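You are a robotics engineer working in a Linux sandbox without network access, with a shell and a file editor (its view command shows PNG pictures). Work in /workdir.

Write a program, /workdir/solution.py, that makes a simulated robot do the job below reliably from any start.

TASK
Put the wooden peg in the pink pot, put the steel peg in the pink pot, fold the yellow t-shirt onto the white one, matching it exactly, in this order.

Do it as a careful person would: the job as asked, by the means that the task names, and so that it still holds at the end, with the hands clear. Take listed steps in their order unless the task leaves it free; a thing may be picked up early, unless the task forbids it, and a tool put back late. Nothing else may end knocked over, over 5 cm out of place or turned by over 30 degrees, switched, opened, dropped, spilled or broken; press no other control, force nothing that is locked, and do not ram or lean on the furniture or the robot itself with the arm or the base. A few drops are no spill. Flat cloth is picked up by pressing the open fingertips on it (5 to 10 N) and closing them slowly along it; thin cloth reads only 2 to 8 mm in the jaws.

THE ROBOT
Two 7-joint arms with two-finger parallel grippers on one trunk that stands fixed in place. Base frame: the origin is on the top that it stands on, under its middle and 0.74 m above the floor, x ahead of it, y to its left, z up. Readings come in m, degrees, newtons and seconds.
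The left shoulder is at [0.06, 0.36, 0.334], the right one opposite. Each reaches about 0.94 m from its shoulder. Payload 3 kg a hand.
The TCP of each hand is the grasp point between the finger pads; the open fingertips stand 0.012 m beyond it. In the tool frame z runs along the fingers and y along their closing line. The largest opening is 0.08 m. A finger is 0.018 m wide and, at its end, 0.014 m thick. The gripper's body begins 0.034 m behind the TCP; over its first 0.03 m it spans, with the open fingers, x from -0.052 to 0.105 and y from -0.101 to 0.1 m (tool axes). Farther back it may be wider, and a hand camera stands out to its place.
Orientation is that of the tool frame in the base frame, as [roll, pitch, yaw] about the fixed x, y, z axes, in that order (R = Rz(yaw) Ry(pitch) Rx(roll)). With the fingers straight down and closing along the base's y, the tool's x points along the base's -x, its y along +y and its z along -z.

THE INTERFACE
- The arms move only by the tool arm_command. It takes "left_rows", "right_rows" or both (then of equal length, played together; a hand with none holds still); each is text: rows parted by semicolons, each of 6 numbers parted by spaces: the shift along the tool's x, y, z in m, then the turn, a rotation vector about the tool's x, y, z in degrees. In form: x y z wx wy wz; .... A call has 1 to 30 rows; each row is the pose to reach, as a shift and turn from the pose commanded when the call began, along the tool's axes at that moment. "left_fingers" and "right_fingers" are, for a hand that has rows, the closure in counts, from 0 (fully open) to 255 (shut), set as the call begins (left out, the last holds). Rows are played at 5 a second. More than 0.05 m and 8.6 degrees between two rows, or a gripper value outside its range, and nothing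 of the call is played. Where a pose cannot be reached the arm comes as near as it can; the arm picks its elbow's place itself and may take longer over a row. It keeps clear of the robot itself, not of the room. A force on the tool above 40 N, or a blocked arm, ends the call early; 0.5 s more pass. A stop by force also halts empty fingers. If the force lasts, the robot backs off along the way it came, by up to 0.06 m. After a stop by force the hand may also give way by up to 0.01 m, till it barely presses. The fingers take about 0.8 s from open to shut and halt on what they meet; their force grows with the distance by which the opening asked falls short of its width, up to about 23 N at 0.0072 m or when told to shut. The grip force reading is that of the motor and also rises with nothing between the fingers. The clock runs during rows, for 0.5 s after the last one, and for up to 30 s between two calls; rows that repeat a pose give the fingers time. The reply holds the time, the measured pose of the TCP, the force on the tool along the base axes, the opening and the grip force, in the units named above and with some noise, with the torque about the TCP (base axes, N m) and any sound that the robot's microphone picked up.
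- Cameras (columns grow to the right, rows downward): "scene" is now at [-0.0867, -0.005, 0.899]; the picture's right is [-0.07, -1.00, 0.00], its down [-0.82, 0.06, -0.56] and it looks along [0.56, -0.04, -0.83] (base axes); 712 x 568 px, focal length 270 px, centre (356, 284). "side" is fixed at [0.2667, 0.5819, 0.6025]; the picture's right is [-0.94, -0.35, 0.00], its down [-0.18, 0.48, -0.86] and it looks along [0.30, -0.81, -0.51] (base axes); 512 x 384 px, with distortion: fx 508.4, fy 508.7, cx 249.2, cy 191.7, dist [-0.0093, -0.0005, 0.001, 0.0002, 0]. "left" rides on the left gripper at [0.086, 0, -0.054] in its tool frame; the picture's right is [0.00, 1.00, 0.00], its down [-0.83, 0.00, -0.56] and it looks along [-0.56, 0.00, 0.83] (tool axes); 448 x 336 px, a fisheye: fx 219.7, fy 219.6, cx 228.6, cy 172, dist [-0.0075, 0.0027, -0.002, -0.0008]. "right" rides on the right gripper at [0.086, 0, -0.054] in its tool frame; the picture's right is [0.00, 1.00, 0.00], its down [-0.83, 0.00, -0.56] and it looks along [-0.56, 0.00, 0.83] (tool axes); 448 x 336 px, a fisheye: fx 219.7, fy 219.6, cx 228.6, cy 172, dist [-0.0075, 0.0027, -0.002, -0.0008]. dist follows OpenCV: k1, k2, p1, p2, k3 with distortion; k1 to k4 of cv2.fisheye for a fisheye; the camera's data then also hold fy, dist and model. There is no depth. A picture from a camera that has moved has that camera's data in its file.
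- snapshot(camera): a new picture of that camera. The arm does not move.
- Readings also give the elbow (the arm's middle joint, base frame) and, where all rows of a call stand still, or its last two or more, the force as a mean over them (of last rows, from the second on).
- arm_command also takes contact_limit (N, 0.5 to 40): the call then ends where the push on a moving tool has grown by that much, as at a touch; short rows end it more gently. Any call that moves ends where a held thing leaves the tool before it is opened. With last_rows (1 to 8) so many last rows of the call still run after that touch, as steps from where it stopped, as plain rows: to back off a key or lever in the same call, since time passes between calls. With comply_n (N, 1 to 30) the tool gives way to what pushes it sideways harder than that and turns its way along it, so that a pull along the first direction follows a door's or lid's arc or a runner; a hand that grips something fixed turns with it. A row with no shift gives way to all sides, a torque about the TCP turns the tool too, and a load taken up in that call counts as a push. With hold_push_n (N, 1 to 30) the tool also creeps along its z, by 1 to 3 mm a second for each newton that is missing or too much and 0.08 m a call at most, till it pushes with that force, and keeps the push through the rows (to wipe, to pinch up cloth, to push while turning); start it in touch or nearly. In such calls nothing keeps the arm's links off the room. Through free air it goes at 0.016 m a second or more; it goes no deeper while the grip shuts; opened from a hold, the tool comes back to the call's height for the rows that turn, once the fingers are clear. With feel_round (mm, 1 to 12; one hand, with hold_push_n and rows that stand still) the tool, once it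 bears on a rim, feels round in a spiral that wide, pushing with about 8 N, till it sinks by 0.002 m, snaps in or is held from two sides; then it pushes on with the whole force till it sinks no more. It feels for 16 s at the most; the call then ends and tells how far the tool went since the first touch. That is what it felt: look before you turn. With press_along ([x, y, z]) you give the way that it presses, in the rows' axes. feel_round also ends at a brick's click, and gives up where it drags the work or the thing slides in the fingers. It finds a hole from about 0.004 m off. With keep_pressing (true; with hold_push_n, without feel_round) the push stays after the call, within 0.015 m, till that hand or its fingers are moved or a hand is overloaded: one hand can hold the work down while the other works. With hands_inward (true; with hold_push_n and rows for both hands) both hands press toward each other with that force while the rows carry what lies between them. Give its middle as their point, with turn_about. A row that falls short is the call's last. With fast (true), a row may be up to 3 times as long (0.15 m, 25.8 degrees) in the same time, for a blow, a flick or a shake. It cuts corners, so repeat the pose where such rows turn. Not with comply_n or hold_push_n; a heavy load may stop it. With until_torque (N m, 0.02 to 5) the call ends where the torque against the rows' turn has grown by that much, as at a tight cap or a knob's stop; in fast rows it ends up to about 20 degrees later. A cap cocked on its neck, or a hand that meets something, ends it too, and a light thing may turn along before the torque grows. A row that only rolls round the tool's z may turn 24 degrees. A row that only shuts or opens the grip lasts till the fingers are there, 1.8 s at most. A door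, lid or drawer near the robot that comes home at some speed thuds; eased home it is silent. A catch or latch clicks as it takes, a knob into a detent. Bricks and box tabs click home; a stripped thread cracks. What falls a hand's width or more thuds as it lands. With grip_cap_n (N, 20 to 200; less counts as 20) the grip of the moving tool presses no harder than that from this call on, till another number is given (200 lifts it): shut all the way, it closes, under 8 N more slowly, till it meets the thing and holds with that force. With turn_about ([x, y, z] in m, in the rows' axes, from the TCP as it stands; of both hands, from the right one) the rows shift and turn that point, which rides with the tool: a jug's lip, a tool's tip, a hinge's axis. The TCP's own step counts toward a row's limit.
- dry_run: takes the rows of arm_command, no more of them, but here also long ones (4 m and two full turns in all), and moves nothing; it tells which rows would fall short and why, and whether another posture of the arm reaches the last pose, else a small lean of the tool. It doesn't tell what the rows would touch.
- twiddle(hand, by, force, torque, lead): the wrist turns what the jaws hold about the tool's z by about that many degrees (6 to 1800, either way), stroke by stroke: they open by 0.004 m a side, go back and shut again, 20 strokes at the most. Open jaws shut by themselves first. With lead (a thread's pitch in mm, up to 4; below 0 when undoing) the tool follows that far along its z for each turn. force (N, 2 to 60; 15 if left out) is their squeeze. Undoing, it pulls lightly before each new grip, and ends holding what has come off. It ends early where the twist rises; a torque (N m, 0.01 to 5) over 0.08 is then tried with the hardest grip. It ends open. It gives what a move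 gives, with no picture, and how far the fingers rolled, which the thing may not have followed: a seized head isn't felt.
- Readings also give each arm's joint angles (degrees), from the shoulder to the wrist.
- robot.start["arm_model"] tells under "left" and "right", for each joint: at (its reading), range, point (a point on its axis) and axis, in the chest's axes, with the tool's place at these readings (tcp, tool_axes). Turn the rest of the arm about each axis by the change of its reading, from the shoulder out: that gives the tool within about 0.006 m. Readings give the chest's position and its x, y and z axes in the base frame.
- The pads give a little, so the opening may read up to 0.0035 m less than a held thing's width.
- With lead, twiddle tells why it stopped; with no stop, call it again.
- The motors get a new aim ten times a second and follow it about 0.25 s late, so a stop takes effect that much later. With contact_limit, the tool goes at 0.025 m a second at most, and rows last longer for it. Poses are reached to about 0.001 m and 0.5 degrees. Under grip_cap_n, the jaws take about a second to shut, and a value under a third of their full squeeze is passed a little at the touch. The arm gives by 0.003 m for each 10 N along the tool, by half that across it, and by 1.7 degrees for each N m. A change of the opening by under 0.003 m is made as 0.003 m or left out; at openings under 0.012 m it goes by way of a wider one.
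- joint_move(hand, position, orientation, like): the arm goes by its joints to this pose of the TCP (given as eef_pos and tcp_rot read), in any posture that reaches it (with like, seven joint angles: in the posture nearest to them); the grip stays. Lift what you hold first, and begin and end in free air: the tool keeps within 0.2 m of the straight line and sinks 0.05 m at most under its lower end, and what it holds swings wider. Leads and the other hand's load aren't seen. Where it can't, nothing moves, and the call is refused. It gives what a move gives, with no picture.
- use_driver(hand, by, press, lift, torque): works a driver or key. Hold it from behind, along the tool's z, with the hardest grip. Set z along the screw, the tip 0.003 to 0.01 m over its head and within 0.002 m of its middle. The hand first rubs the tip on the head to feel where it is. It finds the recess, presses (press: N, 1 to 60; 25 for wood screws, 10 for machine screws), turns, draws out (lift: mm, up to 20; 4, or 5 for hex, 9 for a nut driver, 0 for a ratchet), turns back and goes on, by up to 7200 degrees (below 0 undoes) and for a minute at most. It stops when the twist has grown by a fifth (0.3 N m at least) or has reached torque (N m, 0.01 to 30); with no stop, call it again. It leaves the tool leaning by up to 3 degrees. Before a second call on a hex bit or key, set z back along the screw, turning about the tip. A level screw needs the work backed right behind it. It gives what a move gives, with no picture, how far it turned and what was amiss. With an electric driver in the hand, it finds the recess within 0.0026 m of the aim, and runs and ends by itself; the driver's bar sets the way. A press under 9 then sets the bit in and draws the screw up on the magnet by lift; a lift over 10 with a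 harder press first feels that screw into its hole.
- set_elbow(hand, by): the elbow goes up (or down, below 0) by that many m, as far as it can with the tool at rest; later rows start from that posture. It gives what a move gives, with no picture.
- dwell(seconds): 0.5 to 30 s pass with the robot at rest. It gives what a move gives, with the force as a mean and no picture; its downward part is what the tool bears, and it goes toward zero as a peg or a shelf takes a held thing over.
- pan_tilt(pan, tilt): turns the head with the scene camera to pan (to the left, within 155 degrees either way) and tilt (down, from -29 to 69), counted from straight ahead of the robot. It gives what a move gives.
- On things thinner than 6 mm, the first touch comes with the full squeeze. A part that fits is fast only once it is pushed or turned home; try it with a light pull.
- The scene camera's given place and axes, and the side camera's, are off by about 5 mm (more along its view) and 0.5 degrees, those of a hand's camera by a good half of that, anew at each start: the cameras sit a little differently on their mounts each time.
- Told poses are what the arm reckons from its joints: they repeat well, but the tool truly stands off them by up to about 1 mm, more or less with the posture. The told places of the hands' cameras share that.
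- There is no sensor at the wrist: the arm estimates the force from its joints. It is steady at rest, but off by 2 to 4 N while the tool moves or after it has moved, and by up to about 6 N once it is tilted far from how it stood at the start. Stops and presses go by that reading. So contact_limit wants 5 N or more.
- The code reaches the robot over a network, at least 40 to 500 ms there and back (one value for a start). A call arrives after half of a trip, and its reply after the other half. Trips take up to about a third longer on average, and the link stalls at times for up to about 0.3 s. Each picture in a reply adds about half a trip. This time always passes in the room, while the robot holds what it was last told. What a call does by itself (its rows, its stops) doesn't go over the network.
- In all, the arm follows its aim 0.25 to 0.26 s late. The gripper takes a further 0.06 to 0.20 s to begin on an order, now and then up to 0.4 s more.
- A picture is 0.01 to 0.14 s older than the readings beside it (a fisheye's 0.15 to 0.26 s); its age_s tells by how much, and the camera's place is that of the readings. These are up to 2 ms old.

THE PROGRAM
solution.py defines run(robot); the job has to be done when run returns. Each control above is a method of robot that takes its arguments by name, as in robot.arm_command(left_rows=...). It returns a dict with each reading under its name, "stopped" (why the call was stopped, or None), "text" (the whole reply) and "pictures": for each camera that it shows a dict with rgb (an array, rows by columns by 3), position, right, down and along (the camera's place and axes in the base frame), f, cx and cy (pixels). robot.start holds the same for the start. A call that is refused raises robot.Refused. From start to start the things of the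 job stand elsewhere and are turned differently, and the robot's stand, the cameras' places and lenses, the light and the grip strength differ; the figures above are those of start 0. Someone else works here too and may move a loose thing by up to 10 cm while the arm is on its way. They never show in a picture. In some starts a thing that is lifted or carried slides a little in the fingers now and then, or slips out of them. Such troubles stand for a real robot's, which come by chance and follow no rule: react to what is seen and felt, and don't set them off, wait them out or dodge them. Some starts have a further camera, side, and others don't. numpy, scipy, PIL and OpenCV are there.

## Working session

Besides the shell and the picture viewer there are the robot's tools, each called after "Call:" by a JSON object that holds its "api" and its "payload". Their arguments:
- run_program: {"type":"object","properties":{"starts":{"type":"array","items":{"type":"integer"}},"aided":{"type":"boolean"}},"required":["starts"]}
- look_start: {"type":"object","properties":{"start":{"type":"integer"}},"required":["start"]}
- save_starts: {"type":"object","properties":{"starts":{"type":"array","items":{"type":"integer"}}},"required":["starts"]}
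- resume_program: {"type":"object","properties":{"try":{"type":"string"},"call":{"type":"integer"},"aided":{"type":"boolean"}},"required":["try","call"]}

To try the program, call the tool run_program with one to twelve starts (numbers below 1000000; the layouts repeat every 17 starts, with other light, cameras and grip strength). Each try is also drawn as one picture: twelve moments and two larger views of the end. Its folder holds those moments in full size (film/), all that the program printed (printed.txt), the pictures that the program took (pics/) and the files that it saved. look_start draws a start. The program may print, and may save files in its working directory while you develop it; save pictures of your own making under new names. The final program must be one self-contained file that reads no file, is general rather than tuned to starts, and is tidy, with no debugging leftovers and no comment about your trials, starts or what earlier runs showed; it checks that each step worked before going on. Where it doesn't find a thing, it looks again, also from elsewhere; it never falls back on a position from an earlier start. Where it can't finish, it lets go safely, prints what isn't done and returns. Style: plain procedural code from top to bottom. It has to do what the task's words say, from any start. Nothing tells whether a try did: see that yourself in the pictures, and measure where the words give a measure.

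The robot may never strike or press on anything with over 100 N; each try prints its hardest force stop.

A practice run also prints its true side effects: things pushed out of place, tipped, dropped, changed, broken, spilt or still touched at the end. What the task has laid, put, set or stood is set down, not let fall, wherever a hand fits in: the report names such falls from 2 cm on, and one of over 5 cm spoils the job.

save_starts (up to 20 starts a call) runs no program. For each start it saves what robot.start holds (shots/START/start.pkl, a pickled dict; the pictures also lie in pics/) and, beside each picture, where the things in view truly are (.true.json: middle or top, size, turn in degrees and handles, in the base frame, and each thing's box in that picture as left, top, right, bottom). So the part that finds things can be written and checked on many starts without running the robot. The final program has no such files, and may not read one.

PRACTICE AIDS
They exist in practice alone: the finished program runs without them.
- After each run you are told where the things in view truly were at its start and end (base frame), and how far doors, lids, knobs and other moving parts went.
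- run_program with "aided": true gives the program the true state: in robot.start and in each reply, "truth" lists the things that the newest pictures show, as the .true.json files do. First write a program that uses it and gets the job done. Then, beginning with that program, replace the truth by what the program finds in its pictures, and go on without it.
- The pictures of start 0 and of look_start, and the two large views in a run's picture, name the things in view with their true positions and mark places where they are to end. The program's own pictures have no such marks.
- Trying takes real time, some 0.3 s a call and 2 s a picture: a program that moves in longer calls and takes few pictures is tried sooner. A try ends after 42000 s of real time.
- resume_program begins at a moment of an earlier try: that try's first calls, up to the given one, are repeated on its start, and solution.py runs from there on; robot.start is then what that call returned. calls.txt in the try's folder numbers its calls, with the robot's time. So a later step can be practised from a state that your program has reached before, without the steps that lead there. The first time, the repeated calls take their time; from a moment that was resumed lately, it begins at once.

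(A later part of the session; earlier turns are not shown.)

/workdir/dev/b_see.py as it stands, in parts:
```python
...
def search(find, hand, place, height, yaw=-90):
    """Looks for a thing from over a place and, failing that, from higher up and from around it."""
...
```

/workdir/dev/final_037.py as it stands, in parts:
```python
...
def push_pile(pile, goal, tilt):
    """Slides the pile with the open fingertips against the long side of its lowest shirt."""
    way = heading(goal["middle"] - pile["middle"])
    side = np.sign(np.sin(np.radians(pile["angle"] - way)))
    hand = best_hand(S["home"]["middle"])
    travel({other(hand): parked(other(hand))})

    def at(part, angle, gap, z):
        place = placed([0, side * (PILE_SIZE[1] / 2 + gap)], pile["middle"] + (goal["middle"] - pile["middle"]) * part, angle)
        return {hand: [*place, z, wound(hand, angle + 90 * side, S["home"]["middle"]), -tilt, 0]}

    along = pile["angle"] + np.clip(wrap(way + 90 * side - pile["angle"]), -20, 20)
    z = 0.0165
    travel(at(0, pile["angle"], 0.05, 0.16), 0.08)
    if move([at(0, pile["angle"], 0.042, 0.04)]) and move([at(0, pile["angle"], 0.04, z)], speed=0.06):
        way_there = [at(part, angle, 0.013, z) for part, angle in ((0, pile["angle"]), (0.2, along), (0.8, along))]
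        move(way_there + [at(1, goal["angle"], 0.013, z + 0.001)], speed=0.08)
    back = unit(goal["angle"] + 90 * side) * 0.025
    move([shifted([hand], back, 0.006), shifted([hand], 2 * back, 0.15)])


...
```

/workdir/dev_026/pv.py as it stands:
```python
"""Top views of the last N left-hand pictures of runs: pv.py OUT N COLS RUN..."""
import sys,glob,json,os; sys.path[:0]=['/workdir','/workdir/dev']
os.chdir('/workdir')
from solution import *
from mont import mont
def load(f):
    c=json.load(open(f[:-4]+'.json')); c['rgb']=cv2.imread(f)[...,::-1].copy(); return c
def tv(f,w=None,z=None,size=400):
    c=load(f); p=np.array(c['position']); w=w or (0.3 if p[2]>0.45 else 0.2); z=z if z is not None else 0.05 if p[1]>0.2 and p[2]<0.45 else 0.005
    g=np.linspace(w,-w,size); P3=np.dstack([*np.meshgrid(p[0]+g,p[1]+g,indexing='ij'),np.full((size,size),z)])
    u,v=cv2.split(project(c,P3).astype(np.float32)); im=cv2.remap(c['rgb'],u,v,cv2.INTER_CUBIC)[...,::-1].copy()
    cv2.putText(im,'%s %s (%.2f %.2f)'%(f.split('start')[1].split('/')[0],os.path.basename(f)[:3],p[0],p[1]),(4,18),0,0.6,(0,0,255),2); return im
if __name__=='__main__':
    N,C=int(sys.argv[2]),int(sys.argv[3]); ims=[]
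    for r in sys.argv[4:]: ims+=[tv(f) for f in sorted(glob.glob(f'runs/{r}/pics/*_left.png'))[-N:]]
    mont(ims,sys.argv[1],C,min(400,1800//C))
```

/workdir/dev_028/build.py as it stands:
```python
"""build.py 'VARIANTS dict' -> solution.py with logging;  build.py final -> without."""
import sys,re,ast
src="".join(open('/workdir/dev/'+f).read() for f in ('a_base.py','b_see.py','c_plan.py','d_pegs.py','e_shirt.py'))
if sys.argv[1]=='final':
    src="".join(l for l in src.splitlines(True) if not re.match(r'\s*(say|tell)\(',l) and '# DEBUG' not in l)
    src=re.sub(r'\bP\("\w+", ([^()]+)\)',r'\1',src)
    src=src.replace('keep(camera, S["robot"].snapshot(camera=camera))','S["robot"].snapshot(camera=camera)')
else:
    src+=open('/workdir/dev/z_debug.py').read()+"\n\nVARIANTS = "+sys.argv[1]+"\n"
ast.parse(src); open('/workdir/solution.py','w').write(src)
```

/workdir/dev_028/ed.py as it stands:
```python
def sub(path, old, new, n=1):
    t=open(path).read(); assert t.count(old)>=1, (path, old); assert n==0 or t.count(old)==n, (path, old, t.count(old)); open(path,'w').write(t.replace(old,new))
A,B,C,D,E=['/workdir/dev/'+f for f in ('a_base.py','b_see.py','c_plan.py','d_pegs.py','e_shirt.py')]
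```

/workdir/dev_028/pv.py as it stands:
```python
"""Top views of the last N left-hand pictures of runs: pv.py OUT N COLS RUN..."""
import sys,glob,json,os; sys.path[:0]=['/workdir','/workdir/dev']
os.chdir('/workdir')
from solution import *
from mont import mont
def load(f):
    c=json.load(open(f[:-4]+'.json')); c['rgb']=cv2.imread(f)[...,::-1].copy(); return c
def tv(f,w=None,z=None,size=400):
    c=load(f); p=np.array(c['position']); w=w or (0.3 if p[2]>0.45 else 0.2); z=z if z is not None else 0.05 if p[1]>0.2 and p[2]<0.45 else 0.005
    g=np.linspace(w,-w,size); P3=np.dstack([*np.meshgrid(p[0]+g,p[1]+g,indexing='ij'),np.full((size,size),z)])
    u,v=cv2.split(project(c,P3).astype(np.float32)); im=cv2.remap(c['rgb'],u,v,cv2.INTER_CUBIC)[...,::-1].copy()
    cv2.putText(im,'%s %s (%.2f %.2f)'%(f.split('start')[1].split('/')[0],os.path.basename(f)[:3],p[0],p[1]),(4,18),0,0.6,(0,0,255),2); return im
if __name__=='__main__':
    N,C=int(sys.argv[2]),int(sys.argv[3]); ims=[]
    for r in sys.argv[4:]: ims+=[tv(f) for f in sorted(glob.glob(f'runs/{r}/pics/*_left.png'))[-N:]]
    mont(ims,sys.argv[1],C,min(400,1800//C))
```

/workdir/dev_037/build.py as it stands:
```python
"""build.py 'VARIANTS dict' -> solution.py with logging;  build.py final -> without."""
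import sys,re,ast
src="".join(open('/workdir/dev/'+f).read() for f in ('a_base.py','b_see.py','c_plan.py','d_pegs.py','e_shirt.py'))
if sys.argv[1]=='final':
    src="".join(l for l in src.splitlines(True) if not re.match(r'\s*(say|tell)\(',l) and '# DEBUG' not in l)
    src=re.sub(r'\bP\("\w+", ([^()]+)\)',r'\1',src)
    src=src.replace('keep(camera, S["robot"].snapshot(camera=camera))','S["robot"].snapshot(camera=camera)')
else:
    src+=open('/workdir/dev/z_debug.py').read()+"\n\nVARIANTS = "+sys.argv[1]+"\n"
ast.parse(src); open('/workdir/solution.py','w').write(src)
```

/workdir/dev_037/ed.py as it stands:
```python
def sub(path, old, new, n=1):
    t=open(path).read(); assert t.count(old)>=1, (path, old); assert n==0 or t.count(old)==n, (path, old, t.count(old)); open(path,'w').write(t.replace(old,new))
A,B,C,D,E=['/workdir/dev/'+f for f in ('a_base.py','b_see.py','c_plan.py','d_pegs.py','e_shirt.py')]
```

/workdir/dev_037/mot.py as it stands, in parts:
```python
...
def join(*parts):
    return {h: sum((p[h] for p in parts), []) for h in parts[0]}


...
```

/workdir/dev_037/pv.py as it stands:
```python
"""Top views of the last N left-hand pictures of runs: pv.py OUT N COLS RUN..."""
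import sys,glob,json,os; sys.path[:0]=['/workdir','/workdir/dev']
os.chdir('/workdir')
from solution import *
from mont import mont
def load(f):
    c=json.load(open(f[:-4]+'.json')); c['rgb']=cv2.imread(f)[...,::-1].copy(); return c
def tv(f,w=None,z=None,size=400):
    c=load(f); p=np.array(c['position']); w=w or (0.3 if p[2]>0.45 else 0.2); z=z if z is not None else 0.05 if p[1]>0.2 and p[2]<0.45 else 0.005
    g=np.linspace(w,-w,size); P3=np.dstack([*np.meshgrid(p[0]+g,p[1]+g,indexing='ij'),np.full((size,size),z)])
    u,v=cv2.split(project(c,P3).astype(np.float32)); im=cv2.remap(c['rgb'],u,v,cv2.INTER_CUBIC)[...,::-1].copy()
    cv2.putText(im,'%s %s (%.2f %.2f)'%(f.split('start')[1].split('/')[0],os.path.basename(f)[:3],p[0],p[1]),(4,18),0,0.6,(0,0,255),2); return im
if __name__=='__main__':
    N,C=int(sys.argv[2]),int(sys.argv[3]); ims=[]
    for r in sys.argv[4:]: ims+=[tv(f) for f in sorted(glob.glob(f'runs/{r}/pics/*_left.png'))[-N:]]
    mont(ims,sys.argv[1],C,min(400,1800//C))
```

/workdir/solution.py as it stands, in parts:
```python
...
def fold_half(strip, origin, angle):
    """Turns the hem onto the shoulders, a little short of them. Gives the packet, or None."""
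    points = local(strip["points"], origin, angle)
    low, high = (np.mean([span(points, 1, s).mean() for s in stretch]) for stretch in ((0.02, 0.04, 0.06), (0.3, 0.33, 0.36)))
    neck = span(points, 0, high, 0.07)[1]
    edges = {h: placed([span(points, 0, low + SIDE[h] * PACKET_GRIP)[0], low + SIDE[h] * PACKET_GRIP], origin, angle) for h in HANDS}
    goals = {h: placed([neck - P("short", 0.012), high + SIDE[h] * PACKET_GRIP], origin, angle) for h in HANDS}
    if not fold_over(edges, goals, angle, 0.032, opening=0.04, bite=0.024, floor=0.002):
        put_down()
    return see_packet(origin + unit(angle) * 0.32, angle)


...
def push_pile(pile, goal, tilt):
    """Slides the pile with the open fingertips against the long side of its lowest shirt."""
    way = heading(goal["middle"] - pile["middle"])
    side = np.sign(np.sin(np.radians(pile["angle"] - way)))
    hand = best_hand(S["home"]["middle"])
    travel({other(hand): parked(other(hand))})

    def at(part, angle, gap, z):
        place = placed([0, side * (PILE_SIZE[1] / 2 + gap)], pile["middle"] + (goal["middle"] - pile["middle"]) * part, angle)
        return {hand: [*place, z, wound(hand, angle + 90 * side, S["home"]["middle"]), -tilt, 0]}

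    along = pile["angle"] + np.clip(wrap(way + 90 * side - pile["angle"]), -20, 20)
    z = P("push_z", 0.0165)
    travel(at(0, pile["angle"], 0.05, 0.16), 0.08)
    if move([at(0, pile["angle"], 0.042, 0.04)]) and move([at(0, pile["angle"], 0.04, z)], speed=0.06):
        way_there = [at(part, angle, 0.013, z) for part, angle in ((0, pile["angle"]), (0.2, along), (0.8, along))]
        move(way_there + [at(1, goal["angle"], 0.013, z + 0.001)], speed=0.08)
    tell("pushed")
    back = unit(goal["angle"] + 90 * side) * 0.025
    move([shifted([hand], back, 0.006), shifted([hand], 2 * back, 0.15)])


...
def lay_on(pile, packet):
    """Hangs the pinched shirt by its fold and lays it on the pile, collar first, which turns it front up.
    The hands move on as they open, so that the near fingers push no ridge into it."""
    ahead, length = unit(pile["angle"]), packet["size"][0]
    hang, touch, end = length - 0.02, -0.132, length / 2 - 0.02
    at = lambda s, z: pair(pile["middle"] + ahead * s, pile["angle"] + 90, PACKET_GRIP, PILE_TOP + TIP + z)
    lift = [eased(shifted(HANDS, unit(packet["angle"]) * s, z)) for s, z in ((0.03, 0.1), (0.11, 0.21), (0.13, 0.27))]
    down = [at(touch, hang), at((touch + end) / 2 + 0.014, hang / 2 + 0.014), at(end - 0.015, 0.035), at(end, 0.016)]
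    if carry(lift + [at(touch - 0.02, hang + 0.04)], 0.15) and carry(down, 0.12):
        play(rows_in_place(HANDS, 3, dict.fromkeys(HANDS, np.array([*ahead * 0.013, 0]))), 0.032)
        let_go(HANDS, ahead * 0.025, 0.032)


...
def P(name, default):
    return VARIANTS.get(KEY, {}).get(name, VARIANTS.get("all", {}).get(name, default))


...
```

```bash
cd /workdir; python3 - <<'EOF'
import glob,re,numpy as np
SH={'l':np.array([.06,.36]),'r':np.array([.06,-.36])}
rows=[]
for f in sorted(glob.glob('runs/0[2-4]*/log.txt')):
    if f[5:8] in ('022','023','024'): continue
    L=open(f).read().split('\n')
    for i,l in enumerate(L):
        if '[pressed]' in l:
            nxt=[]
            for x in L[i+1:i+6]:
                if '[shut]' in x or '[pressed]' in x: break
                nxt.append(x)
            m=re.search(r'row (\d+) \((\w)\w+ hand\): the force on the tool passed its limit at (\d+)',' '.join(nxt))
            for h,x,y,z,fz in re.findall(r'\| (\w) (\S+) (\S+) (\S+) \S+ \S+ \S+ F\[\S+ \S+ (\S+)\]',l):
                if float(z)<0.03: rows.append((f[5:17],h,np.linalg.norm(np.array([float(x),float(y)])-SH[h]),float(z),float(fz),int(m[3]) if m and m[2]==h else 0))
r=np.array([x[2:] for x in rows]); print(len(r))
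for lo,hi in ((0,.28),(.28,.3),(.3,.32),(.32,.34),(.34,.36),(.36,.4),(.4,.5),(.5,.9)):
    s=r[(r[:,0]>=lo)&(r[:,0]<hi)]; print(lo,hi,len(s),'mean F %.1f max %.1f'%(s[:,2].mean(),s[:,2].max()) if len(s) else '',sorted(s[s[:,3]>0,3]))
for x in rows:
    if x[5]: print(x)
EOF
grep -h -o "passed its limit at [0-9]* N" runs/0[2-4]*/log.txt | sort | uniq -c | sort -k6 -n | tail -8
```

```text
753
0 0.28 5 mean F 7.9 max 15.8 [np.float64(58.0)]
0.28 0.3 6 mean F 7.2 max 10.7 []
0.3 0.32 21 mean F 9.6 max 32.4 [np.float64(48.0), np.float64(52.0)]
0.32 0.34 67 mean F 8.2 max 31.5 [np.float64(47.0), np.float64(50.0), np.float64(51.0), np.float64(51.0), np.float64(52.0), np.float64(52.0), np.float64(53.0)]
0.34 0.36 46 mean F 7.9 max 27.1 [np.float64(54.0)]
0.36 0.4 85 mean F 8.3 max 17.6 []
0.4 0.5 286 mean F 8.4 max 20.4 []
0.5 0.9 237 mean F 8.2 max 21.6 []
('021_start208', 'r', np.float64(0.3318327892177022), 0.016, 4.6, 50)
('021_start218', 'r', np.float64(0.33682784920490166), 0.015, 2.1, 52)
('025_start241', 'r', np.float64(0.3217359165526908), 0.014, 31.5, 51)
('025_start244', 'l', np.float64(0.3504083332342426), 0.015, 5.7, 54)
('025_start244', 'r', np.float64(0.3280929746276199), 0.015, 3.6, 52)
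('025_start246', 'r', np.float64(0.3098031633150314), 0.014, 12.0, 48)
('028_start261', 'r', np.float64(0.3215027216058987), 0.015, 5.7, 53)
('028_start263', 'r', np.float64(0.32796341259353917), 0.015, 1.4, 47)
('028_start264', 'r', np.float64(0.3124931999260144), 0.014, 32.4, 52)
('041_start298', 'r', np.float64(0.3205510879719487), 0.014, 8.3, 51)
('041_start304', 'l', np.float64(0.27155294143131653), 0.015, 3.2, 58)
      8 passed its limit at 72 N
      8 passed its limit at 74 N
      3 passed its limit at 75 N
      2 passed its limit at 78 N
      3 passed its limit at 79 N
      2 passed its limit at 87 N
      3 passed its limit at 99 N
      3 passed its limit at 126 N
```

```bash
cd /workdir; cat > /tmp/e.py <<'EOF'
exec(open('/workdir/dev/ed.py').read())
sub(E,'length - 0.02, -0.132, length / 2 - 0.02\n','length - 0.02, -0.134, length / 2 - 0.023\n')
sub(E,'''    z = P("push_z", 0.0165)
''','''    z = 0.0165
''')
sub(E,'P("short", 0.012)','0.012')
EOF
python3 /tmp/e.py; python3 dev/build.py '{}'; python3 dev/t11.py 009_start2 010_start104 2 2>&1 | tail -2 | cut -c1-200; python3 dev/build.py final; grep -n 'say(\|tell(\|P("\|DEBUG\|truth\|keep(\|trace(' solution.py; awk 'length>140{print FILENAME": "FNR": "length}' solution.py; python3 -m pyflakes solution.py 2>&1 | head; wc -l solution.py; rm -rf dev_042; cp -r dev dev_042; cp solution.py dev/final_042.py
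```

```text
Not done: push the pile back to its place
252.99999999999997 4 [(22.8, 'left', [0.33, 0.4, 0.45], -104, np.float64(0.3)), (22.8, 'left', [0.33, 0.4, 0.45], -104, np.float64(0.3)), (22.8, 'left', [0.33, 0.4, 0.45], -104, np.float64(0.3)), (203
python3.13: No module named pyflakes
1203 solution.py
```

Call:
{"api": "run_program", "payload": {"starts": [306,307,308,309,310,311,312,313,314,315,316,317]}}

```text
start 306: the program ran to its end; ended at 329 s after 149 calls; force stops 0; side effects: none; picture: runs/042_start306/film.png
truly, at the start (base frame, m): wooden peg middle [0.642, -0.232, 0.008], turned 88.0 degrees; pink pot middle [0.456, -0.303, 0.025], turned -18.0 degrees; steel peg middle [0.62, -0.354, 0.008], turned 94.0 degrees; yellow t-shirt middle [0.523, 0.079, 0.032], its own corners (two of the hem, then the upper outer ends) [[0.444, 0.075, 0.001], [0.516, 0.083, 0.001], [0.572, -0.019, 0.001], [0.468, 0.156, 0.001]], the middle of its top edge [0.607, 0.057, 0.005], 20% lying open
truly, at the end (base frame, m): wooden peg middle [0.457, -0.303, 0.012], turned 90.0 degrees; pink pot middle [0.456, -0.303, 0.025], turned -18.0 degrees; steel peg middle [0.452, -0.304, 0.028], turned -178.0 degrees; yellow t-shirt middle [0.58, 0.454, 0.055], its own corners (two of the hem, then the upper outer ends) [[0.479, 0.405, 0.051], [0.488, 0.522, 0.048], [0.544, 0.52, 0.055], [0.537, 0.457, 0.055]], the middle of its top edge [0.468, 0.451, 0.043], 27% lying open; folded white t-shirt middle [0.571, 0.457, 0.031], turned 85.0 degrees; folded blue t-shirt middle [0.564, 0.458, 0.01], turned 84.0 degrees; blue washing trug middle [0.297, 0.526, 0.043], turned 1.0 degrees
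Done.

start 307: the program ran to its end; ended at 332 s after 160 calls; force stops 0; side effects: none; picture: runs/042_start307/film.png
truly, at the start (base frame, m): wooden peg middle [0.646, -0.149, 0.008], turned -71.0 degrees; pink pot middle [0.513, -0.149, 0.025], turned -68.0 degrees; steel peg middle [0.614, -0.293, 0.008], turned 85.0 degrees; yellow t-shirt middle [0.523, 0.179, 0.032], its own corners (two of the hem, then the upper outer ends) [[0.444, 0.175, 0.001], [0.516, 0.183, 0.001], [0.572, 0.081, 0.001], [0.468, 0.256, 0.001]], the middle of its top edge [0.607, 0.157, 0.005], 20% lying open; folded white t-shirt middle [0.54, 0.56, 0.031], turned 86.0 degrees; folded blue t-shirt middle [0.542, 0.561, 0.01], turned 83.0 degrees
truly, at the end (base frame, m): wooden peg middle [0.515, -0.149, 0.012], turned -72.0 degrees; pink pot middle [0.51, -0.15, 0.025], turned -67.0 degrees; steel peg middle [0.511, -0.148, 0.028], turned 19.0 degrees; yellow t-shirt middle [0.563, 0.561, 0.055], its own corners (two of the hem, then the upper outer ends) [[0.489, 0.525, 0.056], [0.473, 0.629, 0.051], [0.528, 0.642, 0.054], [0.518, 0.497, 0.059]], the middle of its top edge [0.442, 0.58, 0.043], 29% lying open; folded white t-shirt middle [0.544, 0.563, 0.031], turned 84.0 degrees; folded blue t-shirt middle [0.545, 0.565, 0.01], turned 83.0 degrees; blue washing trug middle [0.229, 0.571, 0.043], turned -5.0 degrees
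Done.

start 308: the program ran to its end; ended at 344 s after 143 calls; force stops 1, the hardest at 49 N; side effects: none; picture: runs/042_start308/film.png
truly, at the start (base frame, m): wooden peg middle [0.631, -0.171, 0.008], turned -175.0 degrees; pink pot middle [0.473, -0.267, 0.025], turned 109.0 degrees; steel peg middle [0.615, -0.311, 0.008], turned -99.0 degrees; yellow t-shirt middle [0.523, 0.179, 0.032], its own corners (two of the hem, then the upper outer ends) [[0.444, 0.175, 0.001], [0.516, 0.183, 0.001], [0.572, 0.081, 0.001], [0.468, 0.256, 0.001]], the middle of its top edge [0.607, 0.157, 0.005], 20% lying open
truly, at the end (base frame, m): wooden peg middle [0.471, -0.266, 0.012], turned -172.0 degrees; pink pot middle [0.473, -0.267, 0.025], turned 109.0 degrees; steel peg middle [0.473, -0.27, 0.028], turned -82.0 degrees; yellow t-shirt middle [0.559, 0.593, 0.055], its own corners (two of the hem, then the upper outer ends) [[0.48, 0.54, 0.046], [0.471, 0.63, 0.045], [0.513, 0.651, 0.054], [0.522, 0.541, 0.056]], the middle of its top edge [0.437, 0.587, 0.043], 28% lying open; folded white t-shirt middle [0.544, 0.597, 0.031], turned 91.0 degrees; folded blue t-shirt middle [0.544, 0.593, 0.01], turned 90.0 degrees
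Done.

start 309: the program ran to its end; ended at 298 s after 131 calls; force stops 0; side effects: none; picture: runs/042_start309/film.png
truly, at the start (base frame, m): wooden peg middle [0.613, -0.123, 0.008], turned -54.0 degrees; pink pot middle [0.47, -0.215, 0.025], turned -54.0 degrees; steel peg middle [0.607, -0.271, 0.008], turned 59.0 degrees; yellow t-shirt middle [0.517, 0.161, 0.032], its own corners (two of the hem, then the upper outer ends) [[0.596, 0.165, 0.001], [0.524, 0.157, 0.001], [0.468, 0.259, 0.001], [0.572, 0.084, 0.001]], the middle of its top edge [0.433, 0.183, 0.005], 20% lying open; folded white t-shirt middle [0.54, 0.539, 0.031], turned 87.0 degrees; folded blue t-shirt middle [0.541, 0.539, 0.01], turned 84.0 degrees
truly, at the end (base frame, m): wooden peg middle [0.47, -0.218, 0.012], turned -53.0 degrees; pink pot middle [0.47, -0.215, 0.025], turned -54.0 degrees; steel peg middle [0.469, -0.212, 0.028], turned 35.0 degrees; yellow t-shirt middle [0.549, 0.539, 0.056], its own corners (two of the hem, then the upper outer ends) [[0.47, 0.51, 0.052], [0.471, 0.58, 0.051], [0.511, 0.602, 0.057], [0.524, 0.486, 0.052]], the middle of its top edge [0.438, 0.543, 0.043], 26% lying open; folded white t-shirt middle [0.542, 0.544, 0.031], turned 84.0 degrees; folded blue t-shirt middle [0.542, 0.545, 0.01], turned 83.0 degrees
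Done.

start 310: the program ran to its end; ended at 332 s after 135 calls; force stops 0; side effects: none; picture: runs/042_start310/film.png
truly, at the start (base frame, m): wooden peg middle [0.647, -0.185, 0.008], turned 149.0 degrees; pink pot middle [0.515, -0.225, 0.025], turned 39.0 degrees; steel peg middle [0.645, -0.278, 0.008], turned 98.0 degrees; yellow t-shirt middle [0.517, 0.161, 0.032], its own corners (two of the hem, then the upper outer ends) [[0.596, 0.165, 0.001], [0.524, 0.157, 0.001], [0.468, 0.259, 0.001], [0.572, 0.084, 0.001]], the middle of its top edge [0.433, 0.183, 0.005], 20% lying open
truly, at the end (base frame, m): wooden peg middle [0.513, -0.225, 0.012], turned 150.0 degrees; pink pot middle [0.515, -0.225, 0.025], turned 39.0 degrees; steel peg middle [0.513, -0.228, 0.028], turned -120.0 degrees; yellow t-shirt middle [0.545, 0.543, 0.054], its own corners (two of the hem, then the upper outer ends) [[0.476, 0.484, 0.049], [0.451, 0.564, 0.047], [0.498, 0.602, 0.054], [0.524, 0.492, 0.058]], the middle of its top edge [0.428, 0.524, 0.043], 28% lying open; folded white t-shirt middle [0.532, 0.548, 0.031], turned 97.0 degrees; folded blue t-shirt middle [0.532, 0.539, 0.01], turned 96.0 degrees
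Done.

start 311: the program ran to its end; ended at 340 s after 144 calls; force stops 0; side effects: none; picture: runs/042_start311/film.png
truly, at the start (base frame, m): wooden peg middle [0.612, -0.142, 0.008], turned 103.0 degrees; pink pot middle [0.467, -0.243, 0.025], turned -39.0 degrees; steel peg middle [0.609, -0.268, 0.008], turned 94.0 degrees; yellow t-shirt middle [0.523, 0.179, 0.032], its own corners (two of the hem, then the upper outer ends) [[0.444, 0.175, 0.001], [0.516, 0.183, 0.001], [0.572, 0.081, 0.001], [0.468, 0.256, 0.001]], the middle of its top edge [0.607, 0.157, 0.005], 20% lying open
truly, at the end (base frame, m): wooden peg middle [0.467, -0.242, 0.012], turned 102.0 degrees; pink pot middle [0.467, -0.243, 0.025], turned -39.0 degrees; steel peg middle [0.459, -0.243, 0.028], turned -170.0 degrees; yellow t-shirt middle [0.573, 0.55, 0.056], its own corners (two of the hem, then the upper outer ends) [[0.483, 0.482, 0.045], [0.501, 0.593, 0.058], [0.527, 0.625, 0.064], [0.556, 0.474, 0.053]], the middle of its top edge [0.448, 0.543, 0.043], 29% lying open; folded white t-shirt middle [0.553, 0.546, 0.031], turned 92.0 degrees; folded blue t-shirt middle [0.551, 0.541, 0.01], turned 92.0 degrees
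Done.

start 312: the program ran to its end; ended at 277 s after 130 calls; force stops 1, the hardest at 56 N; side effects: none; picture: runs/042_start312/film.png
truly, at the start (base frame, m): wooden peg middle [0.652, -0.125, 0.008], turned -101.0 degrees; pink pot middle [0.491, -0.21, 0.025], turned 76.0 degrees; steel peg middle [0.623, -0.309, 0.008], turned 17.0 degrees; yellow t-shirt middle [0.517, 0.161, 0.032], its own corners (two of the hem, then the upper outer ends) [[0.596, 0.165, 0.001], [0.524, 0.157, 0.001], [0.468, 0.259, 0.001], [0.572, 0.084, 0.001]], the middle of its top edge [0.433, 0.183, 0.005], 20% lying open
truly, at the end (base frame, m): wooden peg middle [0.49, -0.209, 0.012], turned -101.0 degrees; pink pot middle [0.491, -0.21, 0.025], turned 76.0 degrees; steel peg middle [0.493, -0.213, 0.028], turned -11.0 degrees; yellow t-shirt middle [0.567, 0.548, 0.055], its own corners (two of the hem, then the upper outer ends) [[0.477, 0.483, 0.046], [0.468, 0.583, 0.057], [0.53, 0.602, 0.053], [0.558, 0.504, 0.062]], the middle of its top edge [0.457, 0.551, 0.043], 27% lying open; folded white t-shirt middle [0.551, 0.546, 0.031], turned 91.0 degrees; folded blue t-shirt middle [0.551, 0.543, 0.01], turned 90.0 degrees; blue washing trug middle [0.265, 0.606, 0.043], turned 0.0 degrees
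Done.

start 313: the program ran to its end; ended at 325 s after 140 calls; force stops 1, the hardest at 47 N; side effects: none; picture: runs/042_start313/film.png
truly, at the start (base frame, m): wooden peg middle [0.645, -0.139, 0.008], turned 1.0 degrees; pink pot middle [0.507, -0.194, 0.025], turned -15.0 degrees; steel peg middle [0.62, -0.25, 0.008], turned 90.0 degrees; yellow t-shirt middle [0.517, 0.161, 0.032], its own corners (two of the hem, then the upper outer ends) [[0.596, 0.165, 0.001], [0.524, 0.157, 0.001], [0.468, 0.259, 0.001], [0.572, 0.084, 0.001]], the middle of its top edge [0.433, 0.183, 0.005], 20% lying open; folded white t-shirt middle [0.552, 0.563, 0.031], turned 90.0 degrees; folded blue t-shirt middle [0.553, 0.561, 0.01], turned 87.0 degrees
truly, at the end (base frame, m): wooden peg middle [0.508, -0.195, 0.012], turned 4.0 degrees; pink pot middle [0.507, -0.194, 0.025], turned -15.0 degrees; steel peg middle [0.506, -0.192, 0.028], turned 95.0 degrees; yellow t-shirt middle [0.556, 0.564, 0.055], its own corners (two of the hem, then the upper outer ends) [[0.47, 0.528, 0.049], [0.505, 0.617, 0.061], [0.533, 0.613, 0.06], [0.526, 0.53, 0.058]], the middle of its top edge [0.437, 0.564, 0.039], 28% lying open; folded white t-shirt middle [0.553, 0.569, 0.031], turned 88.0 degrees; folded blue t-shirt middle [0.553, 0.567, 0.01], turned 87.0 degrees
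Done.

start 314: the program ran to its end; ended at 303 s after 135 calls; force stops 0; side effects: none; picture: runs/042_start314/film.png
truly, at the start (base frame, m): wooden peg middle [0.616, -0.16, 0.008], turned 155.0 degrees; pink pot middle [0.473, -0.251, 0.025], turned -40.0 degrees; steel peg middle [0.654, -0.275, 0.008], turned 90.0 degrees; yellow t-shirt middle [0.517, 0.161, 0.032], its own corners (two of the hem, then the upper outer ends) [[0.596, 0.165, 0.001], [0.524, 0.157, 0.001], [0.468, 0.259, 0.001], [0.572, 0.084, 0.001]], the middle of its top edge [0.433, 0.183, 0.005], 20% lying open
truly, at the end (base frame, m): wooden peg middle [0.472, -0.253, 0.012], turned 156.0 degrees; pink pot middle [0.473, -0.251, 0.025], turned -40.0 degrees; steel peg middle [0.473, -0.256, 0.028], turned -114.0 degrees; yellow t-shirt middle [0.559, 0.53, 0.055], its own corners (two of the hem, then the upper outer ends) [[0.476, 0.479, 0.052], [0.495, 0.581, 0.067], [0.522, 0.588, 0.059], [0.543, 0.479, 0.053]], the middle of its top edge [0.445, 0.509, 0.043], 27% lying open; folded white t-shirt middle [0.549, 0.531, 0.031], turned 95.0 degrees; folded blue t-shirt middle [0.549, 0.524, 0.01], turned 94.0 degrees
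Done.

start 315: the program ran to its end; ended at 311 s after 144 calls; force stops 0; side effects: none; picture: runs/042_start315/film.png
truly, at the start (base frame, m): wooden peg middle [0.645, -0.162, 0.008], turned 172.0 degrees; pink pot middle [0.471, -0.222, 0.025], turned 69.0 degrees; steel peg middle [0.631, -0.299, 0.008], turned -157.0 degrees; yellow t-shirt middle [0.523, 0.179, 0.032], its own corners (two of the hem, then the upper outer ends) [[0.444, 0.175, 0.001], [0.516, 0.183, 0.001], [0.572, 0.081, 0.001], [0.468, 0.256, 0.001]], the middle of its top edge [0.607, 0.157, 0.005], 20% lying open
truly, at the end (base frame, m): wooden peg middle [0.471, -0.221, 0.012], turned 173.0 degrees; pink pot middle [0.471, -0.222, 0.025], turned 69.0 degrees; steel peg middle [0.471, -0.225, 0.028], turned -95.0 degrees; yellow t-shirt middle [0.563, 0.59, 0.055], its own corners (two of the hem, then the upper outer ends) [[0.479, 0.554, 0.053], [0.478, 0.633, 0.052], [0.528, 0.678, 0.062], [0.526, 0.529, 0.058]], the middle of its top edge [0.438, 0.587, 0.043], 27% lying open; folded white t-shirt middle [0.547, 0.591, 0.031], turned 91.0 degrees; folded blue t-shirt middle [0.547, 0.586, 0.01], turned 90.0 degrees
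Done.

start 316: the program ran to its end; ended at 281 s after 130 calls; force stops 0; side effects: none; picture: runs/042_start316/film.png
truly, at the start (base frame, m): wooden peg middle [0.623, -0.132, 0.008], turned -18.0 degrees; pink pot middle [0.494, -0.175, 0.025], turned 61.0 degrees; steel peg middle [0.628, -0.288, 0.008], turned 55.0 degrees; yellow t-shirt middle [0.517, 0.161, 0.032], its own corners (two of the hem, then the upper outer ends) [[0.596, 0.165, 0.001], [0.524, 0.157, 0.001], [0.468, 0.259, 0.001], [0.572, 0.084, 0.001]], the middle of its top edge [0.433, 0.183, 0.005], 20% lying open; folded white t-shirt middle [0.549, 0.545, 0.031], turned 91.0 degrees; folded blue t-shirt middle [0.55, 0.542, 0.01], turned 89.0 degrees
truly, at the end (base frame, m): wooden peg middle [0.493, -0.176, 0.012], turned -18.0 degrees; pink pot middle [0.494, -0.175, 0.025], turned 61.0 degrees; steel peg middle [0.493, -0.17, 0.028], turned 72.0 degrees; yellow t-shirt middle [0.557, 0.548, 0.055], its own corners (two of the hem, then the upper outer ends) [[0.479, 0.505, 0.056], [0.472, 0.6, 0.045], [0.512, 0.608, 0.059], [0.531, 0.49, 0.053]], the middle of its top edge [0.44, 0.549, 0.043], 28% lying open; folded white t-shirt middle [0.548, 0.546, 0.031], turned 90.0 degrees; folded blue t-shirt middle [0.549, 0.543, 0.01], turned 89.0 degrees; blue washing trug middle [0.248, 0.575, 0.043], turned -6.0 degrees
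Done.

start 317: the program ran to its end; ended at 280 s after 132 calls; force stops 0; side effects: none; picture: runs/042_start317/film.png
truly, at the start (base frame, m): wooden peg middle [0.649, -0.147, 0.008], turned -18.0 degrees; pink pot middle [0.518, -0.185, 0.025], turned 100.0 degrees; steel peg middle [0.617, -0.302, 0.008], turned -3.0 degrees; yellow t-shirt middle [0.517, 0.161, 0.032], its own corners (two of the hem, then the upper outer ends) [[0.596, 0.165, 0.001], [0.524, 0.157, 0.001], [0.468, 0.259, 0.001], [0.572, 0.084, 0.001]], the middle of its top edge [0.433, 0.183, 0.005], 20% lying open
truly, at the end (base frame, m): wooden peg middle [0.52, -0.188, 0.012], turned -17.0 degrees; pink pot middle [0.518, -0.185, 0.025], turned 100.0 degrees; steel peg middle [0.514, -0.182, 0.028], turned 73.0 degrees; yellow t-shirt middle [0.548, 0.578, 0.056], its own corners (two of the hem, then the upper outer ends) [[0.449, 0.53, 0.046], [0.481, 0.642, 0.058], [0.513, 0.637, 0.068], [0.499, 0.521, 0.054]], the middle of its top edge [0.431, 0.58, 0.042], 27% lying open; folded white t-shirt middle [0.544, 0.583, 0.031], turned 82.0 degrees; folded blue t-shirt middle [0.545, 0.585, 0.01], turned 81.0 degrees
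Done.
```

```bash
cd /workdir; cmp solution.py dev/final_042.py && echo same; python3 dev/t24.py runs/042_start*; python3 dev/t33.py runs/042_start* | cut -c1-60; cp v/m.png v/on_pile.png; python3 dev/pv.py v/m.png 1 6 $(cd runs; ls -d 042_start*); python3 - <<'EOF'
import numpy as np
D={306:((.468,.451),(.571,.457),85,(.58,.454)),307:((.442,.58),(.544,.563),84,(.563,.561)),308:((.437,.587),(.544,.597),91,(.559,.593)),309:((.438,.543),(.542,.544),84,(.549,.539)),
310:((.428,.524),(.532,.548),97,(.545,.543)),311:((.448,.543),(.553,.546),92,(.573,.55)),312:((.457,.551),(.551,.546),91,(.567,.548)),313:((.437,.564),(.553,.569),88,(.556,.564)),
314:((.445,.509),(.549,.531),95,(.559,.53)),315:((.438,.587),(.547,.591),91,(.563,.59)),316:((.44,.549),(.548,.546),90,(.557,.548)),317:((.431,.58),(.544,.583),82,(.548,.578))}
for k,(n,c,a,m) in D.items():
    a=np.radians(a-90); R=np.array([[np.cos(a),np.sin(a)],[-np.sin(a),np.cos(a)]]); print(k,'neck',(R@np.subtract(n,c)).round(3),'middle',(R@np.subtract(m,c)).round(3))
EOF
```

```text
same
042_start306 [0.205 0.175] s -0.116 0.117 (0.233) t -0.101 0.091 (0.193) widths 0.192 0.182 0.174 print 0.036 -0.011
042_start307 [0.209 0.188] s -0.114 0.128 (0.243) t -0.104 0.102 (0.207) widths 0.198 0.206 0.192 print 0.042 -0.005
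042_start308 [0.212 0.168] s -0.119 0.125 (0.244) t -0.099 0.088 (0.187) widths 0.186 0.183 0.170 print 0.035 -0.006
042_start309 [0.207 0.173] s -0.111 0.117 (0.228) t -0.099 0.090 (0.189) widths 0.187 0.175 0.173 print 0.026 -0.003
042_start310 [0.204 0.175] s -0.115 0.121 (0.236) t -0.102 0.084 (0.186) widths 0.183 0.179 0.176 print 0.027 -0.004
042_start311 [0.21  0.185] s -0.108 0.125 (0.233) t -0.102 0.103 (0.205) widths 0.202 0.198 0.186 print 0.042 0.006
042_start312 [0.203 0.167] s -0.101 0.120 (0.221) t -0.101 0.096 (0.197) widths 0.195 0.188 0.171 print 0.040 0.005
042_start313 [0.213 0.173] s -0.121 0.113 (0.234) t -0.101 0.089 (0.191) widths 0.189 0.182 0.169 print 0.017 -0.013
042_start314 [0.211 0.174] 
042_start315 [0.206 0.179] s -0.114 0.119 (0.233) t -0.094 0.100 (0.194) widths 0.176 0.186 0.181 print 0.034 -0.005
042_start316 [0.209 0.176] s -0.116 0.115 (0.231) t -0.092 0.103 (0.195) widths 0.193 0.184 0.174 print 0.023 0.008
042_start317 [0.208 0.172] s -0.115 0.115 (0.230) t -0.104 0.090 (0.194) widths 0.189 0.178 0.176 print 0.021 -0.012
042_start306 star +5.3 t -0.010 area 0.0024 
042_start307 star -0.3 t -0.005 area 0.0022 
042_start308 star +2.5 t -0.006 area 0.0022 
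042_start309 star +2.8 t -0.003 area 0.0021 
042_start310 star +0.8 t -0.004 area 0.0023 
042_start311 star -1.4 t +0.006 area 0.0019 
042_start312 star +0.0 t +0.005 area 0.0021 
042_start313 star -1.1 t -0.012 area 0.0024 
042_start315 star -0.4 t -0.005 area 0.0022 
042_start316 star -1.6 t +0.008 area 0.0022 
042_start317 star +3.6 t -0.012 area 0.0022 
306 neck [-0.102 -0.015] middle [ 0.009 -0.002]
307 neck [-0.103  0.006] middle [ 0.019 -0.   ]
308 neck [-0.107 -0.008] middle [ 0.015 -0.004]
309 neck [-0.103 -0.012] middle [ 0.007 -0.004]
310 neck [-0.106 -0.011] middle [ 0.012 -0.007]
311 neck [-0.105  0.001] middle [0.02  0.003]
312 neck [-0.094  0.007] middle [0.016 0.002]
313 neck [-0.116 -0.009] middle [ 0.003 -0.005]
314 neck [-0.106 -0.013] middle [ 0.01  -0.002]
315 neck [-0.109 -0.002] middle [ 0.016 -0.001]
316 neck [-0.108  0.003] middle [0.009 0.002]
317 neck [-0.111 -0.019] middle [ 0.005 -0.004]
```

View /workdir/v/on_pile.png

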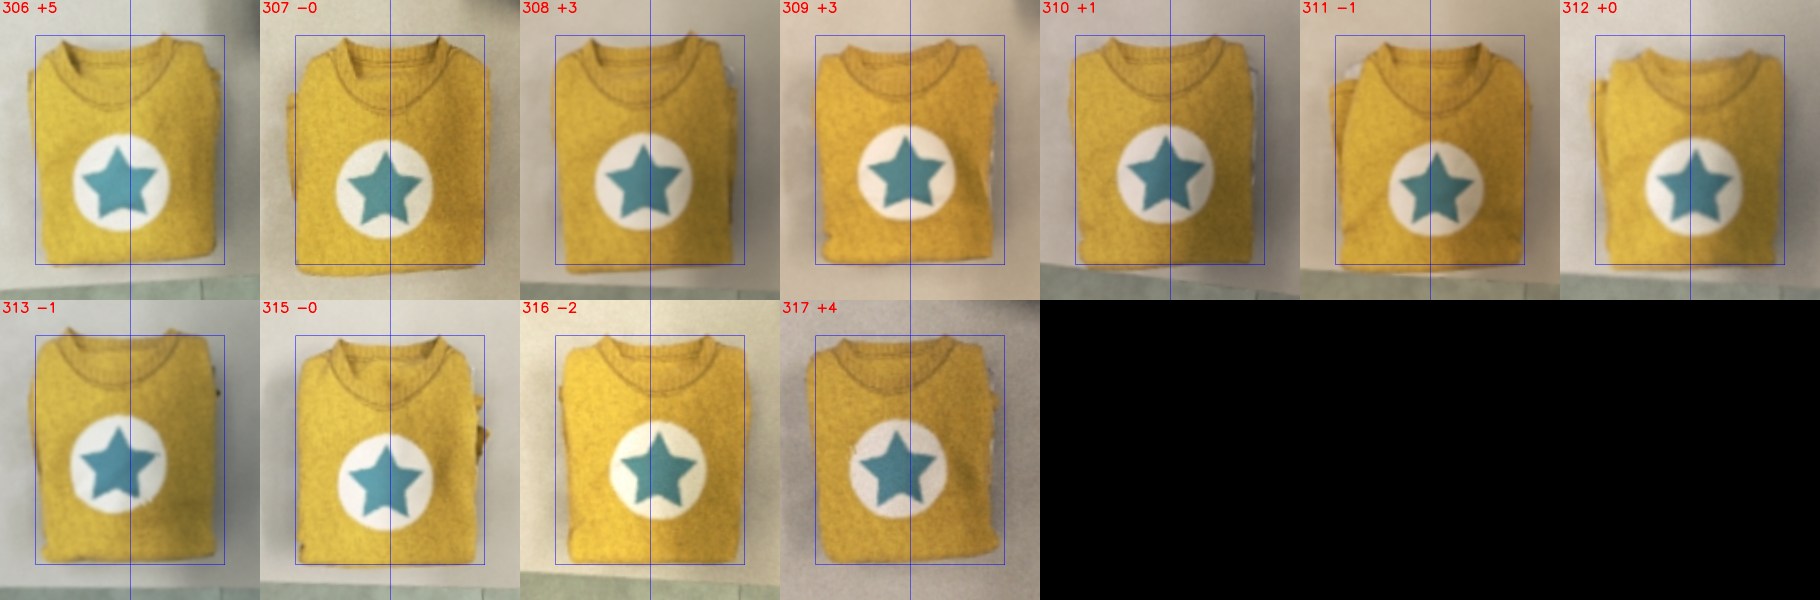

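View /workdir/v/m.png

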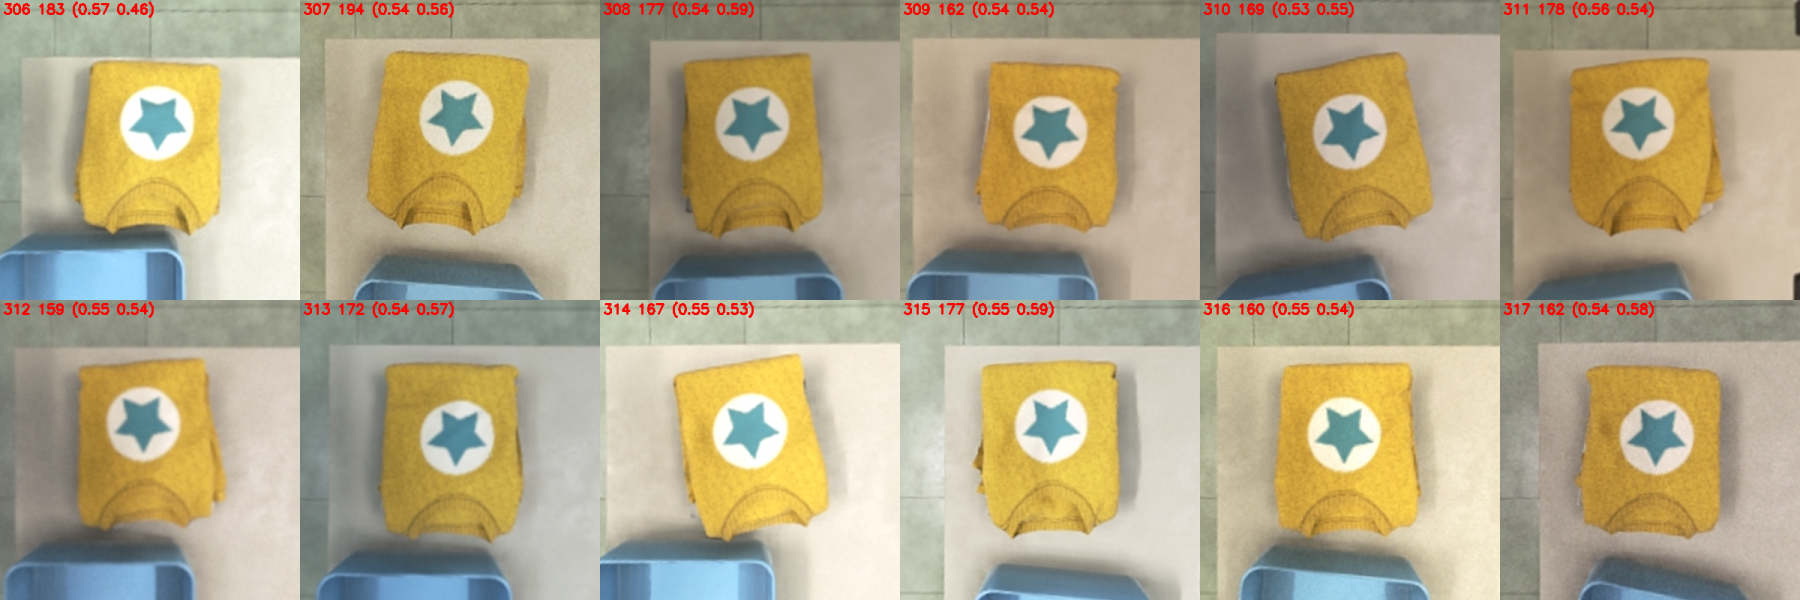

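```bash
cd /workdir; cmp solution.py dev/final_042.py && echo same; wc -l solution.py; ls; echo; cat t24.py 2>/dev/null || cat dev/t24.py
```

```text
same
1203 solution.py
dev
dev_015
dev_017
dev_020
dev_021
dev_025
dev_026
dev_028
dev_037
dev_042
pics
runs
shots
solution.py
start0
v

"""Full extents of the shirt on the pile, before the pile is pushed back."""
import sys,glob,os; sys.path[:0]=['/workdir','/workdir/dev']
import numpy as np
from pv import *
import solution as M
M.say=lambda *a:None
def measure(r):
    fs=[f for f in sorted(glob.glob(f'{r}/pics/*_left.png')) if not os.path.basename(f).startswith('000')]
    S['near']=within(np.array([0.3,0]),0.9); S['table']=np.ones(GRID.shape[:2],bool)
    cams=[load(f) for f in fs]; r2=load(sorted(glob.glob(f'{r}/pics/*_right.png'))[1])
    S['near']=within(np.array([0.35,0.1]),0.62); sh=find_shirt(cams[0]) or find_shirt(r2)
    if not sh: return r+' ?'
    S['table']=find_table([cams[0],r2],sh); S['near']=morph(S['table'],cv2.MORPH_DILATE,0.03)
    pile=None; out=[]; before=None
    for f,c in list(zip(fs,cams))[-9:]:
        if not 0.38<c['position'][2]<0.46: continue
        s=find_shirt(c,0.05); here=s is not None and distance(s['middle'],c['position'])<0.08
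        if not here:
            pile=find_pile(c) or pile
        elif s['print']<0.0005:
            t=find_shirt(c,0.015); before=box_of(t['points'],25,30)[2]
        elif pile and distance(s['middle'],pile['middle'])<0.05:
            res=0.0005; a,b=np.meshgrid(np.arange(-0.17,0.17,res),np.arange(-0.15,0.15,res),indexing='ij')
            P3=np.dstack([placed(np.dstack([a,b]),pile['middle'],pile['angle']),np.full(a.shape,0.05)])
            u,v=cv2.split(project(c,P3).astype(np.float32)); im=cv2.remap(c['rgb'].astype(np.float32),u,v,cv2.INTER_LINEAR)
            y=cv2.morphologyEx(coloured(im,'yellow').astype(np.uint8),cv2.MORPH_OPEN,np.ones((3,3)))>0
            n,lab,st,_=cv2.connectedComponentsWithStats(y.astype(np.uint8)); y=lab==1+st[1:,4].argmax()
            t=cv2.morphologyEx(coloured(im,'teal').astype(np.uint8),cv2.MORPH_OPEN,np.ones((7,7)))>0; t&=ndimage.binary_fill_holes(y)
            w=lambda s:np.ptp(b[y&(np.abs(a-s)<0.003)])
            out.append('s %.3f %.3f (%.3f) t %.3f %.3f (%.3f) widths %.3f %.3f %.3f print %.3f %.3f'%(a[y].min(),a[y].max(),np.ptp(a[y]),b[y].min(),b[y].max(),np.ptp(b[y]),w(-0.06),w(0),w(0.08),a[t].mean(),b[t].mean()))
    return r[-12:]+' %s '%(None if before is None else before.round(3))+'\n                           '.join(out)
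if __name__=='__main__':
    from multiprocessing import Pool
    cv2.setNumThreads(1)
    for x in Pool(4).map(measure,sys.argv[1:]): print(x)
```

```bash
cd /workdir; ls -d */*042* *042* 2>/dev/null; find . -maxdepth 3 -type d -name '*314*' | head
```

```text
dev/final_042.py
dev_042
runs/042_start306
runs/042_start307
runs/042_start308
runs/042_start309
runs/042_start310
runs/042_start311
runs/042_start312
runs/042_start313
runs/042_start314
runs/042_start315
runs/042_start316
runs/042_start317
./runs/042_start314
```

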